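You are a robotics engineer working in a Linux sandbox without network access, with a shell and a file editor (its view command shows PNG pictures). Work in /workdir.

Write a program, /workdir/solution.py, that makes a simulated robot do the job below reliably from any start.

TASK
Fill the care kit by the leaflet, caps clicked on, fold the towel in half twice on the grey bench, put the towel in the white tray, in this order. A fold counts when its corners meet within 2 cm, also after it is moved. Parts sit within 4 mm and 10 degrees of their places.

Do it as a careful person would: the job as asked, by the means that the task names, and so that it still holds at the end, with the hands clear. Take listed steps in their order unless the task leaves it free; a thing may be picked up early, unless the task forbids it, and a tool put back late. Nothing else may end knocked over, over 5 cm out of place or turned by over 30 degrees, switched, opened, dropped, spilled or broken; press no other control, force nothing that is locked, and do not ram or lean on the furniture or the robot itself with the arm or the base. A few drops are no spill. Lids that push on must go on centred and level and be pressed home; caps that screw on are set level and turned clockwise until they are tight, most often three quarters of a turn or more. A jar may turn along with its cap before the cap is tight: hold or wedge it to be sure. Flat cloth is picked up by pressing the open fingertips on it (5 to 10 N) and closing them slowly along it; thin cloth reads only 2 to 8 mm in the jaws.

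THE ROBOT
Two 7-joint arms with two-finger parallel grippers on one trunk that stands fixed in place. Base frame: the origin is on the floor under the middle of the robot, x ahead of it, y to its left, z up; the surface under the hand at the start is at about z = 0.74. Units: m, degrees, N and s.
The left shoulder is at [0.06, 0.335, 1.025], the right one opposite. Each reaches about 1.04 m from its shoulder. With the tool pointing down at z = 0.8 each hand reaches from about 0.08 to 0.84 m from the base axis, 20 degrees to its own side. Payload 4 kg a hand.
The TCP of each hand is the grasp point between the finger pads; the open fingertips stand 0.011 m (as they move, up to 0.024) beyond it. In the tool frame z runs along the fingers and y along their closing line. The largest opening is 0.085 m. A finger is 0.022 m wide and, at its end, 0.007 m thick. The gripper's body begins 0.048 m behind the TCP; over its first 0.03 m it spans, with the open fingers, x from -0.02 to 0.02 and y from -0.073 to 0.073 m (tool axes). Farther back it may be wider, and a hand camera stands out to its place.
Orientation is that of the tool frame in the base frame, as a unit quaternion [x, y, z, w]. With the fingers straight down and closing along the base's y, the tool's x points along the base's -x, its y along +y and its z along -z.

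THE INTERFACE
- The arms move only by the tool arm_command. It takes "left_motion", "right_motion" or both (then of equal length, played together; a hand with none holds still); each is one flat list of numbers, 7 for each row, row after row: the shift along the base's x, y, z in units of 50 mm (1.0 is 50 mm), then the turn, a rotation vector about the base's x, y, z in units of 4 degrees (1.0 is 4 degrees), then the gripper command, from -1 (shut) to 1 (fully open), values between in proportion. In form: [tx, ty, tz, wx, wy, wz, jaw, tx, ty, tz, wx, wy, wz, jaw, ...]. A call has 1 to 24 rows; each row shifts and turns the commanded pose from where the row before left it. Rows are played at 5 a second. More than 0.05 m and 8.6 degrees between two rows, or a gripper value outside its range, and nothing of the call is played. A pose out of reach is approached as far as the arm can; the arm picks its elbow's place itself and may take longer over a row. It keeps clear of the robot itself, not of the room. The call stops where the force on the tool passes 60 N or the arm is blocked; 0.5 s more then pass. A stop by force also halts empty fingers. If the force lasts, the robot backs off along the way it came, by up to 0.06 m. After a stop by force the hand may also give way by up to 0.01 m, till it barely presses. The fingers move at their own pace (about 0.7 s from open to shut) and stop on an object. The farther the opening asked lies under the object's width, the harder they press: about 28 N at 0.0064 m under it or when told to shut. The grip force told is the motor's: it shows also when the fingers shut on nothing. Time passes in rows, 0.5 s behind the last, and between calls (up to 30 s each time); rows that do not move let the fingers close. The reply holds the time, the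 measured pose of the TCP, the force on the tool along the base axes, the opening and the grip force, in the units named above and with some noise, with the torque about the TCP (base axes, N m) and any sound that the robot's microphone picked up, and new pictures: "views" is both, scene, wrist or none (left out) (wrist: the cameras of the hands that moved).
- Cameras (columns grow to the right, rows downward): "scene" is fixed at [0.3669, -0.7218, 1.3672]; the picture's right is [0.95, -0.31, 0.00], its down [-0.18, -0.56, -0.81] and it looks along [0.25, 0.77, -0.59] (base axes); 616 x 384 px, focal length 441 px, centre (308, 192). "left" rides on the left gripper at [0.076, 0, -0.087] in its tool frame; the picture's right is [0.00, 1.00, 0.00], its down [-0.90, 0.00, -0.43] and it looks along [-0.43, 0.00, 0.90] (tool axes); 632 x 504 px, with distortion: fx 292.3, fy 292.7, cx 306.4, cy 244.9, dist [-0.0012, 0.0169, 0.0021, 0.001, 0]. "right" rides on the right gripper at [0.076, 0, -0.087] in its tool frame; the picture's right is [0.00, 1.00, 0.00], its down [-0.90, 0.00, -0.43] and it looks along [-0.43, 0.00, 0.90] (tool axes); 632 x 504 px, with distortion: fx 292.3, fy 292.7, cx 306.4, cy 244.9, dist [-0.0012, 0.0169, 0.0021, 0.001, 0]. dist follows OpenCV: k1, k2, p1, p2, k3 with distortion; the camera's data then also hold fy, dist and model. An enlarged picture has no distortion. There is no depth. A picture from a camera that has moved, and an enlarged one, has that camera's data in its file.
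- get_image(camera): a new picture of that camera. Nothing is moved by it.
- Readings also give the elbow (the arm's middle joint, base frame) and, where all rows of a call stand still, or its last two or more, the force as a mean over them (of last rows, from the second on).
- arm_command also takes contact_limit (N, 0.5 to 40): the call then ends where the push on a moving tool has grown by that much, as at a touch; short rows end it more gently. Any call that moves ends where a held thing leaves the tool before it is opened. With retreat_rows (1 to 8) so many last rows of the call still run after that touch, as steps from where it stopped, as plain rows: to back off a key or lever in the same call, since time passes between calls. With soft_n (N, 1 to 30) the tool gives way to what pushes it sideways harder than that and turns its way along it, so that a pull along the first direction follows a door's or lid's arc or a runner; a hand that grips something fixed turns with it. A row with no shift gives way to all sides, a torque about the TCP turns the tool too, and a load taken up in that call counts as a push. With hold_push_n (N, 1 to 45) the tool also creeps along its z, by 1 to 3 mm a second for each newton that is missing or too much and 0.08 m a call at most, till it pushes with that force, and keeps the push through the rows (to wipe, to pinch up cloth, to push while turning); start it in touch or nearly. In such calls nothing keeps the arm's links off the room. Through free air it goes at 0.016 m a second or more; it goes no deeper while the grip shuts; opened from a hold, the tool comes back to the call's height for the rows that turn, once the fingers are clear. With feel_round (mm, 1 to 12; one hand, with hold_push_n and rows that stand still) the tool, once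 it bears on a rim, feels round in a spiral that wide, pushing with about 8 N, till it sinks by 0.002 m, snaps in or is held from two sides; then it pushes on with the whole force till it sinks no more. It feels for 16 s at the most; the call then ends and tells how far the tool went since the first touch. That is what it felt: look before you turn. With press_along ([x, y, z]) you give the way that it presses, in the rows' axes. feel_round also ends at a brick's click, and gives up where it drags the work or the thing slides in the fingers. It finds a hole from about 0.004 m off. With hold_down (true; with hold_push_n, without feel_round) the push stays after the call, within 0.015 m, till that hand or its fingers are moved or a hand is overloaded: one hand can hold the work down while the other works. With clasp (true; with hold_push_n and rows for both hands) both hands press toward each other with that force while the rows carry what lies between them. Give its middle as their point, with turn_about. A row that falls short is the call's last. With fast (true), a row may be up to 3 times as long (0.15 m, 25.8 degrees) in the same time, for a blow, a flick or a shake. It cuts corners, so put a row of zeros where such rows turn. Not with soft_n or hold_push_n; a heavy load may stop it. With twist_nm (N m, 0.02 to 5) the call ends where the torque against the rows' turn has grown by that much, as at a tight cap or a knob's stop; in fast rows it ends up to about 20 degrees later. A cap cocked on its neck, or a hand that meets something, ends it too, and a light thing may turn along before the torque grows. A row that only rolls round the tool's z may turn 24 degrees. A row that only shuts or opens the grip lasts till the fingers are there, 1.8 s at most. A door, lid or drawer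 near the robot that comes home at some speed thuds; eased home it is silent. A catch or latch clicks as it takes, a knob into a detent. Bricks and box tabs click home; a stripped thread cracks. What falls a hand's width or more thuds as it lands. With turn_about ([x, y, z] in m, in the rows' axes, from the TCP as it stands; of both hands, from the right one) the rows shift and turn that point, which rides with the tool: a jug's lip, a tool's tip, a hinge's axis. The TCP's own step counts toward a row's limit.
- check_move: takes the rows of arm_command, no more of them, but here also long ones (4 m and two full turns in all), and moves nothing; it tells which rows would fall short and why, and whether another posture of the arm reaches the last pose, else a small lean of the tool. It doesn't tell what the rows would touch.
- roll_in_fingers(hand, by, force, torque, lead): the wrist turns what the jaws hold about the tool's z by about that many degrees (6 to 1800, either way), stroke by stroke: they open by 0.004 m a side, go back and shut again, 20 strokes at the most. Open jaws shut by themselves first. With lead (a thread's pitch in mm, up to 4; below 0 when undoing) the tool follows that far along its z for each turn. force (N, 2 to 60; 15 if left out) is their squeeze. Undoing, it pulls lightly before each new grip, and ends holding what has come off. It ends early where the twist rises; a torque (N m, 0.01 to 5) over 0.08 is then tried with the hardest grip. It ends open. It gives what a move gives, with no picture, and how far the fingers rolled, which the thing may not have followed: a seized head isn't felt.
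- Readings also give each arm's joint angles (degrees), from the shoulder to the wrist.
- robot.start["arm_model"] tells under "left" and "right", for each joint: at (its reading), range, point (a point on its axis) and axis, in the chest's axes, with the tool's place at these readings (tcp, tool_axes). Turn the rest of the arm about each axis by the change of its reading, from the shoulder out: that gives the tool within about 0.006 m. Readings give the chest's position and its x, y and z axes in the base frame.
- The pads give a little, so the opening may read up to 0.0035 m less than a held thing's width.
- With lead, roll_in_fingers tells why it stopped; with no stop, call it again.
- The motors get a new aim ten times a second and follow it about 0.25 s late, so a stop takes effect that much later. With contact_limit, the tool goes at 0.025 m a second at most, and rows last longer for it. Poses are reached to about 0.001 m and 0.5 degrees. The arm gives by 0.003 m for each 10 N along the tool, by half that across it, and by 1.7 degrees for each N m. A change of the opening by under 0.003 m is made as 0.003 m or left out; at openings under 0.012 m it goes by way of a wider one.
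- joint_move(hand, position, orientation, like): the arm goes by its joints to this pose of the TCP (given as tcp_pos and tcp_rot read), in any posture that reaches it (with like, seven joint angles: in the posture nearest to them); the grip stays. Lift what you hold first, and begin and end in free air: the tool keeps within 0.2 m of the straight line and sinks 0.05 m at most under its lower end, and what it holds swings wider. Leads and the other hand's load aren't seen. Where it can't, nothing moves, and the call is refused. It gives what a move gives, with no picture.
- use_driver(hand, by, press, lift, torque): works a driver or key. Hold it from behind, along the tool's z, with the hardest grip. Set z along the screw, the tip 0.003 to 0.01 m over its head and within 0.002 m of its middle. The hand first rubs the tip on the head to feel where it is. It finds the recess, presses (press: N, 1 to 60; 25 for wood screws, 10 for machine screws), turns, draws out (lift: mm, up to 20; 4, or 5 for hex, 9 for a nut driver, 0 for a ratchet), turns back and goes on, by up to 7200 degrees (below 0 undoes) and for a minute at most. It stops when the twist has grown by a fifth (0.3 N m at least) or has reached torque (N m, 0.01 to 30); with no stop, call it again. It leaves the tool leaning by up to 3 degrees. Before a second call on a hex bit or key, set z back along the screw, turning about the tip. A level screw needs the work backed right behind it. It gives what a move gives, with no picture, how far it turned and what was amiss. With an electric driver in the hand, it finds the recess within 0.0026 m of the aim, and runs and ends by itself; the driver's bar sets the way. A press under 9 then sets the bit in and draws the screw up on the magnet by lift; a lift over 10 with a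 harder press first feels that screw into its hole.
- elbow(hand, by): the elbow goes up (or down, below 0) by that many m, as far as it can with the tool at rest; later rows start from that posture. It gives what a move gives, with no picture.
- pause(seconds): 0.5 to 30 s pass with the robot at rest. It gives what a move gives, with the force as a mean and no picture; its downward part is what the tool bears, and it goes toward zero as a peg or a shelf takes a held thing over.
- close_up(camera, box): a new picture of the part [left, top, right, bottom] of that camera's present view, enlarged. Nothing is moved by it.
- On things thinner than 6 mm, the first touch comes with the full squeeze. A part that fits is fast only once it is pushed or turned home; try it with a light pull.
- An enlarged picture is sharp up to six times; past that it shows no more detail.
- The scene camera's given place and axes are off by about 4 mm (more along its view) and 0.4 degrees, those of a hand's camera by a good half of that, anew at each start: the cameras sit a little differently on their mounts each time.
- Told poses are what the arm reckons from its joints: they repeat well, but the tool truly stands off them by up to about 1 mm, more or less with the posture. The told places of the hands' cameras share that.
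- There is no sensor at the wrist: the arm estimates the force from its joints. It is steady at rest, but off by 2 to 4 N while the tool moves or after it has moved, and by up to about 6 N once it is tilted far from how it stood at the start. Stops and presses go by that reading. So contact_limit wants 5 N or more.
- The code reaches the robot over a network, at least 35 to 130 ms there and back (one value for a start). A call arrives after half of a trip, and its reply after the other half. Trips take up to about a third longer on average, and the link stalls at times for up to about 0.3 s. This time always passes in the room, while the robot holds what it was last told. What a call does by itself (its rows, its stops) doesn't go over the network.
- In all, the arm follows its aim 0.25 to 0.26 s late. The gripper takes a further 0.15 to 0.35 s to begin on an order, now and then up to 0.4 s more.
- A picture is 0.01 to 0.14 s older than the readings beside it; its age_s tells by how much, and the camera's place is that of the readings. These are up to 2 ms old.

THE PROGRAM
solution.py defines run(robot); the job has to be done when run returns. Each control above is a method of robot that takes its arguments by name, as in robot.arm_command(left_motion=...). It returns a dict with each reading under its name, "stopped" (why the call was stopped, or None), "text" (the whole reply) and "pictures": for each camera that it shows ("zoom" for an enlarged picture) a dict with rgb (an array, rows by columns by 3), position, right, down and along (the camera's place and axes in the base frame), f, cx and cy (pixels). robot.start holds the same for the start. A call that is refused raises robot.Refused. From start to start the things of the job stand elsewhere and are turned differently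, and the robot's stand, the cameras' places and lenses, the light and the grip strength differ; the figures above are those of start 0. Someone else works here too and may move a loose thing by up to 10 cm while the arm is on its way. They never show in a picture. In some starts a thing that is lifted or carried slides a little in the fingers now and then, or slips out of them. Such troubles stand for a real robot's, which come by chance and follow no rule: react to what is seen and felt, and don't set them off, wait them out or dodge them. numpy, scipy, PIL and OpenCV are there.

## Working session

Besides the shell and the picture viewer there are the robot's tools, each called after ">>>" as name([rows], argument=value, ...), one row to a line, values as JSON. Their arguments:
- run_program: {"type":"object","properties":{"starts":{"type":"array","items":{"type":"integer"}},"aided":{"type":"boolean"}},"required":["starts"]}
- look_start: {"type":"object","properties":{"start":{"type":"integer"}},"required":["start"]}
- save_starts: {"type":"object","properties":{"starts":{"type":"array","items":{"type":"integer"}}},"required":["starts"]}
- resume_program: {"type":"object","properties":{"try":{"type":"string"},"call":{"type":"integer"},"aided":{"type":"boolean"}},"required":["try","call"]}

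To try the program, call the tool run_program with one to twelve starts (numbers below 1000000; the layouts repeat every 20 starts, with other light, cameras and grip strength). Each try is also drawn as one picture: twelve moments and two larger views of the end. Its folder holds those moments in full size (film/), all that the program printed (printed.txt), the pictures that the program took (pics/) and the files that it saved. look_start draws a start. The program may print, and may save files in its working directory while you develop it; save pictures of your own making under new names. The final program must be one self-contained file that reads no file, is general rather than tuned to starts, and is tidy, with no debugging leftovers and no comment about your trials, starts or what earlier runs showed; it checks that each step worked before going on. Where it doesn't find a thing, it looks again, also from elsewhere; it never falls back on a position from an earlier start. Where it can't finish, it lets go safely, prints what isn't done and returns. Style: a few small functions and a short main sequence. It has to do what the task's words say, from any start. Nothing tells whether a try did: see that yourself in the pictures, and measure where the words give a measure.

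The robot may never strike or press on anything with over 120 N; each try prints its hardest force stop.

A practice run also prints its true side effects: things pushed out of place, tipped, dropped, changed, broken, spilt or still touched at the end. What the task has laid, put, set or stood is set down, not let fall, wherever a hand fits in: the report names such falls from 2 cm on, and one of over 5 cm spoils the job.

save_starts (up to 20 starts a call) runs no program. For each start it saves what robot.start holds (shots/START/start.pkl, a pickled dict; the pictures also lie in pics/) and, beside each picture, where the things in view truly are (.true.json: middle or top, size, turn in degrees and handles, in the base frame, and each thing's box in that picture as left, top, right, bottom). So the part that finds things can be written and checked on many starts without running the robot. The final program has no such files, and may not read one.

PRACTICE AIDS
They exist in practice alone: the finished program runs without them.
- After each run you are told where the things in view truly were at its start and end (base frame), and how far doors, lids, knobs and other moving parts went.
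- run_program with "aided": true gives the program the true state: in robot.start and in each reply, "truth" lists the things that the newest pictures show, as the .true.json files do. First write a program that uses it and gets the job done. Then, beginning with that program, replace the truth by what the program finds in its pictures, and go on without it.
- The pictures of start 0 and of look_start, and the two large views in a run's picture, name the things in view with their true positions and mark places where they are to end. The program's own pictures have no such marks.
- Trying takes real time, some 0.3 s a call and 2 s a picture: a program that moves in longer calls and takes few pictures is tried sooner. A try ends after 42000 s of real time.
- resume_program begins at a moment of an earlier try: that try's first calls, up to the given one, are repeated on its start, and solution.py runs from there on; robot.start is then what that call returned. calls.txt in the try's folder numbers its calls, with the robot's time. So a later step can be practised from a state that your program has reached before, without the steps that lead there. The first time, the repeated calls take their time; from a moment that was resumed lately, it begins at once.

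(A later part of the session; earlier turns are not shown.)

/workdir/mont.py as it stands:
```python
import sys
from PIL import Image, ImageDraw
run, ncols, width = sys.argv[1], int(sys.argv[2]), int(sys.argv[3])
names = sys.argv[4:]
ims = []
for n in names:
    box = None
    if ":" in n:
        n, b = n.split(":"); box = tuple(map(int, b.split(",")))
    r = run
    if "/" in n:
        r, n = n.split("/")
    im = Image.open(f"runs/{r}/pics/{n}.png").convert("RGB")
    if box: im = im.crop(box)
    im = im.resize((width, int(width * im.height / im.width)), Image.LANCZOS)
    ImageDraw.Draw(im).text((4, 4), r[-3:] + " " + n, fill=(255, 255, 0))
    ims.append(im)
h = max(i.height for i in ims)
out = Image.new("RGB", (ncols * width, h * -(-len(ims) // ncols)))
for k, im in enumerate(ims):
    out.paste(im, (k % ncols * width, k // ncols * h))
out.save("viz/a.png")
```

```bash
cd /workdir; cmp solution.py runs/089_start559/solution.py && echo "solution.py is the version that ran"; grep -n "^import\|^from\|open(\|truth\|print(" solution.py; L() { ls runs/089_start$1/pics/*_right.png | tail -1 | xargs basename | sed 's/.png//'; }; python3 mont.py 089_start558 4 420 310_left 330_left $(L 558) 089_start554/505_left 089_start554/$(L 554) 089_start559/272_left 089_start559/$(L 559) 089_start552/$(L 552) 089_start556/$(L 556) 089_start556/$(ls runs/089_start556/pics/1[0-3]*_right.png | tail -1 | xargs basename | sed 's/.png//') 089_start551/$(L 551) 089_start555/$(L 555)
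```

```text
solution.py is the version that ran
2:import collections
3:import itertools
5:import cv2
6:import numpy as np
7:from scipy import ndimage
8:from scipy.optimize import least_squares
9:from scipy.spatial.transform import Rotation
1989:            print("Beginning anew:", trouble)
2002:        print(f"Not done: {', '.join(undone)} ({why}).")
```

View /workdir/viz/a.png

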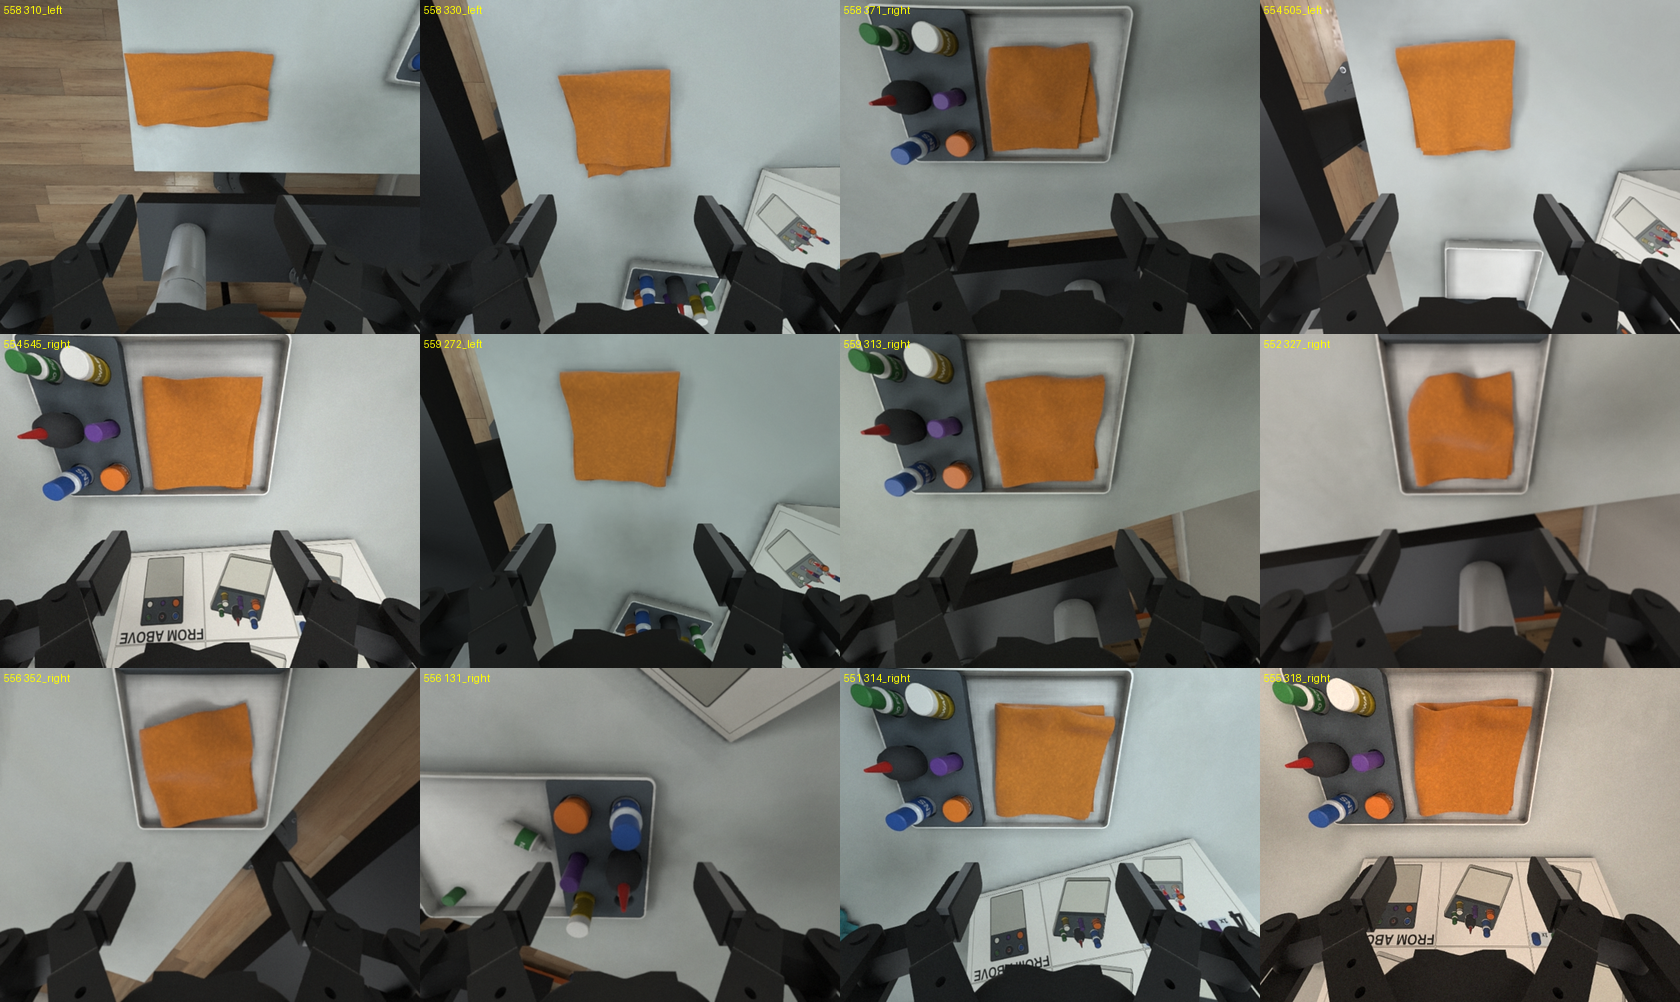

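```bash
cd /workdir; ls -lt | head -40; wc -l solution.py; cmp solution.py final_089.py && echo same; nproc; free -g
```

```text
total 317452
-rw-r--r--   1 agent agent      4259 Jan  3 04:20 ends.py
drwxr-xr-x 491 agent agent     20480 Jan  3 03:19 runs
-rw-r--r--   1 agent agent    110327 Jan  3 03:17 solution.py
-rw-r--r--   1 agent agent    110327 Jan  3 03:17 final_089.py
-rw-r--r--   1 agent agent    110327 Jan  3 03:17 final.py
-rw-r--r--   1 agent agent    113821 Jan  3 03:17 sol.py
drwxr-xr-x   2 agent agent      4096 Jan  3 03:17 src_088
-rw-r--r--   1 agent agent      1092 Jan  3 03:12 t90.py
-rw-r--r--   1 agent agent      1174 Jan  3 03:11 t89.py
-rw-r--r--   1 agent agent    110167 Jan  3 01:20 final_088.py
-rw-r--r--   1 agent agent      1561 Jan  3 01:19 t88.py
drwxr-xr-x   2 agent agent      4096 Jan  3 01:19 src_087
-rw-r--r--   1 agent agent       629 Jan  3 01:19 t87.py
-rw-r--r--   1 agent agent       730 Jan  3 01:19 t86.py
-rw-r--r--   1 agent agent       855 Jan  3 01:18 t85.py
-rw-r--r--   1 agent agent      1730 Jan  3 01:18 t84.py
-rw-r--r--   1 agent agent      1212 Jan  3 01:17 t83.py
-rw-r--r--   1 agent agent       748 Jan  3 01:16 t82.py
-rw-r--r--   1 agent agent 321467938 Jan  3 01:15 folds.pkl
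-rw-r--r--   1 agent agent      1407 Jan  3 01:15 t81.py
-rw-r--r--   1 agent agent       473 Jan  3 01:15 t80.py
drwxr-xr-x   2 agent agent      4096 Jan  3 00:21 __pycache__
-rw-r--r--   1 agent agent    109641 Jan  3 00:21 final_087.py
-rw-r--r--   1 agent agent      1474 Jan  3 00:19 t79.py
-rw-r--r--   1 agent agent      1234 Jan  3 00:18 t78.py
-rw-r--r--   1 agent agent      1102 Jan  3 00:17 t77.py
-rw-r--r--   1 agent agent       496 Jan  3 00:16 t76.py
-rw-r--r--   1 agent agent      1477 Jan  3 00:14 t74.py
-rw-r--r--   1 agent agent       316 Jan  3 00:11 t75.py
-rw-r--r--   1 agent agent      1082 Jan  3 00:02 t73.py
-rw-r--r--   1 agent agent      1304 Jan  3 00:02 t72.py
drwxr-xr-x   2 agent agent      4096 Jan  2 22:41 src_086
-rw-r--r--   1 agent agent    109482 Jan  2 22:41 final_086.py
drwxr-xr-x   2 agent agent      4096 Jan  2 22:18 src_085
-rw-r--r--   1 agent agent    113186 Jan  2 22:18 sol_085.py
drwxr-xr-x   2 agent agent      4096 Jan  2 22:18 src
-rw-r--r--   1 agent agent       737 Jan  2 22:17 t71.py
-rw-r--r--   1 agent agent      1314 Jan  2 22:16 t70.py
2003 solution.py
same
2
               total        used        free      shared  buff/cache   available
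Mem:               3           0           3           0           0           3
Swap:              0           0           0
```

```bash
cd /workdir; ls runs | tail -20; ls src
```

```text
088_start542
088_start543
088_start544
088_start545
088_start546
088_start547
088_start548
088_start549
089_start539
089_start546
089_start550
089_start551
089_start552
089_start553
089_start554
089_start555
089_start556
089_start557
089_start558
089_start559
a_base.py
b_kit.py
c_towel.py
d_fold.py
e_main.py
```

>>> save_starts(starts=[560])

```text
shots/560: start.pkl, pics/000_scene.true.json, pics/000_right.true.json, pics/000_left.true.json
```

```bash
cd /workdir; ls -l --time-style=full-iso runs/089_start559 | head -20; cat ends.py | head -80
```

```text
total 1460
-rw-r--r-- 1 agent agent    6291 1970-01-01 00:00:00.000000000 +0000 calls.txt
drwxr-xr-x 2 agent agent    4096 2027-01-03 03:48:31.281176563 +0000 film
-rw-r--r-- 1 agent agent 1359564 1970-01-01 00:00:00.000000000 +0000 film.png
drwxr-xr-x 2 agent agent   12288 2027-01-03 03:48:18.665669268 +0000 pics
-rw-r--r-- 1 agent agent       0 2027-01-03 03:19:10.161092370 +0000 printed.txt
-rw-r--r-- 1 agent agent  110327 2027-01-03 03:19:09.636659666 +0000 solution.py
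E.update({526:[[0.466, -0.323, 0.747], [0.462, -0.323, 0.754], [0.455, -0.32, 0.757], [0.463, -0.325, 0.745]],
527:[[0.772, -0.385, 0.75], [0.784, -0.391, 0.755], [0.78, -0.391, 0.756], [0.773, -0.39, 0.745]],
528:[[0.241, -0.542, 0.747], [0.242, -0.542, 0.749], [0.247, -0.539, 0.751], [0.247, -0.543, 0.745]],
529:[[0.446, -0.054, 0.748], [0.448, -0.055, 0.752], [0.449, -0.056, 0.753], [0.45, -0.06, 0.745]],
530:[[0.28, -0.485, 0.751], [0.282, -0.484, 0.754], [0.285, -0.475, 0.754], [0.279, -0.486, 0.745]],
531:[[0.533, -0.281, 0.745], [0.532, -0.276, 0.745], [0.532, -0.285, 0.749], [0.52, -0.274, 0.7449]],
532:[[0.273, -0.415, 0.745], [0.283, -0.413, 0.755], [0.284, -0.406, 0.752], [0.281, -0.416, 0.7449]],
533:[[0.37, -0.476, 0.749], [0.374, -0.474, 0.758], [0.376, -0.47, 0.751], [0.375, -0.474, 0.745]],
534:[[0.593, -0.17, 0.749], [0.601, -0.168, 0.751], [0.603, -0.168, 0.752], [0.587, -0.162, 0.745]],
536:[[0.411, -0.212, 0.748], [0.406, -0.222, 0.755], [0.407, -0.212, 0.754], [0.41, -0.219, 0.745]],
537:[[0.469, -0.353, 0.751], [0.476, -0.347, 0.764], [0.48, -0.341, 0.764], [0.477, -0.342, 0.745]]})
M.update({526:(0.545,-0.27),527:(0.695,-0.445),528:(0.329,-0.488),529:(0.53,-0.111),530:(0.373,-0.522),531:(0.442,-0.328),532:(0.347,-0.343),533:(0.427,-0.394),534:(0.521,-0.232),536:(0.507,-0.22),537:(0.57,-0.363)})
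E.update({538:[[0.428, -0.382, 0.746], [0.428, -0.377, 0.745], [0.425, -0.376, 0.751], [0.422, -0.372, 0.75]],
539:[[0.366, -0.457, 0.749], [0.366, -0.458, 0.751], [0.369, -0.453, 0.753], [0.371, -0.457, 0.745]],
540:[[0.524, -0.077, 0.746], [0.536, -0.082, 0.75], [0.534, -0.074, 0.745], [0.534, -0.082, 0.747]],
541:[[0.457, -0.496, 0.748], [0.453, -0.496, 0.751], [0.47, -0.505, 0.749], [0.459, -0.486, 0.745]],
542:[[0.496, -0.181, 0.749], [0.496, -0.183, 0.752], [0.499, -0.179, 0.753], [0.498, -0.182, 0.745]],
543:[[0.429, -0.518, 0.745], [0.427, -0.509, 0.745], [0.431, -0.526, 0.751], [0.421, -0.515, 0.749]],
544:[[0.347, -0.421, 0.747], [0.343, -0.426, 0.75], [0.35, -0.421, 0.751], [0.351, -0.426, 0.745]],
545:[[0.387, -0.475, 0.751], [0.381, -0.474, 0.753], [0.387, -0.475, 0.755], [0.386, -0.468, 0.745]],
546:[[0.46, -0.323, 0.746], [0.459, -0.322, 0.754], [0.462, -0.325, 0.754], [0.459, -0.321, 0.745]],
547:[[0.772, -0.384, 0.749], [0.773, -0.385, 0.754], [0.775, -0.392, 0.752], [0.769, -0.385, 0.745]],
548:[[0.246, -0.539, 0.746], [0.246, -0.543, 0.749], [0.242, -0.537, 0.751], [0.253, -0.537, 0.745]],
549:[[0.451, -0.045, 0.749], [0.444, -0.06, 0.756], [0.451, -0.052, 0.753], [0.451, -0.056, 0.745]]})
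M.update({538:(0.506,-0.317),539:(0.46,-0.418),540:(0.593,-0.156),541:(0.53,-0.425),542:(0.56,-0.259),543:(0.512,-0.465),544:(0.439,-0.385),545:(0.463,-0.412),546:(0.546,-0.274),547:(0.7,-0.451),548:(0.331,-0.487),549:(0.529,-0.113)})
E.update({550:[[0.283, -0.476, 0.749], [0.283, -0.484, 0.75], [0.288, -0.481, 0.752], [0.285, -0.478, 0.745]],
551:[[0.525, -0.275, 0.75], [0.537, -0.289, 0.746], [0.533, -0.285, 0.75], [0.524, -0.282, 0.745]],
552:[[0.275, -0.398, 0.746], [0.284, -0.404, 0.755], [0.28, -0.396, 0.753], [0.277, -0.393, 0.745]],
553:[[0.37, -0.478, 0.747], [0.358, -0.471, 0.754], [0.36, -0.466, 0.753], [0.372, -0.471, 0.745]],
554:[[0.615, -0.167, 0.745], [0.594, -0.164, 0.745], [0.608, -0.174, 0.75], [0.605, -0.164, 0.754]],
555:[[0.58, -0.206, 0.749], [0.574, -0.222, 0.75], [0.587, -0.211, 0.749], [0.574, -0.208, 0.745]],
556:[[0.401, -0.22, 0.747], [0.403, -0.226, 0.756], [0.406, -0.215, 0.753], [0.405, -0.224, 0.745]],
557:[[0.473, -0.342, 0.749], [0.471, -0.346, 0.756], [0.475, -0.337, 0.754], [0.476, -0.348, 0.745]],
558:[[0.45, -0.378, 0.751], [0.437, -0.346, 0.75], [0.436, -0.343, 0.751], [0.444, -0.371, 0.745]],
559:[[0.368, -0.456, 0.747], [0.365, -0.456, 0.749], [0.369, -0.45, 0.751], [0.379, -0.469, 0.745]],
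1539:[[0.366, -0.462, 0.75], [0.367, -0.467, 0.75], [0.368, -0.461, 0.752], [0.371, -0.465, 0.745]],
1546:[[0.454, -0.315, 0.747], [0.46, -0.32, 0.753], [0.455, -0.316, 0.753], [0.456, -0.316, 0.745]]})
M.update({550:(0.377,-0.513),551:(0.44,-0.327),552:(0.352,-0.336),553:(0.435,-0.401),554:(0.533,-0.237),555:(0.516,-0.283),556:(0.501,-0.22),557:(0.57,-0.367),558:(0.514,-0.295),559:(0.455,-0.41),1539:(0.455,-0.42),1546:(0.543,-0.267)})
```

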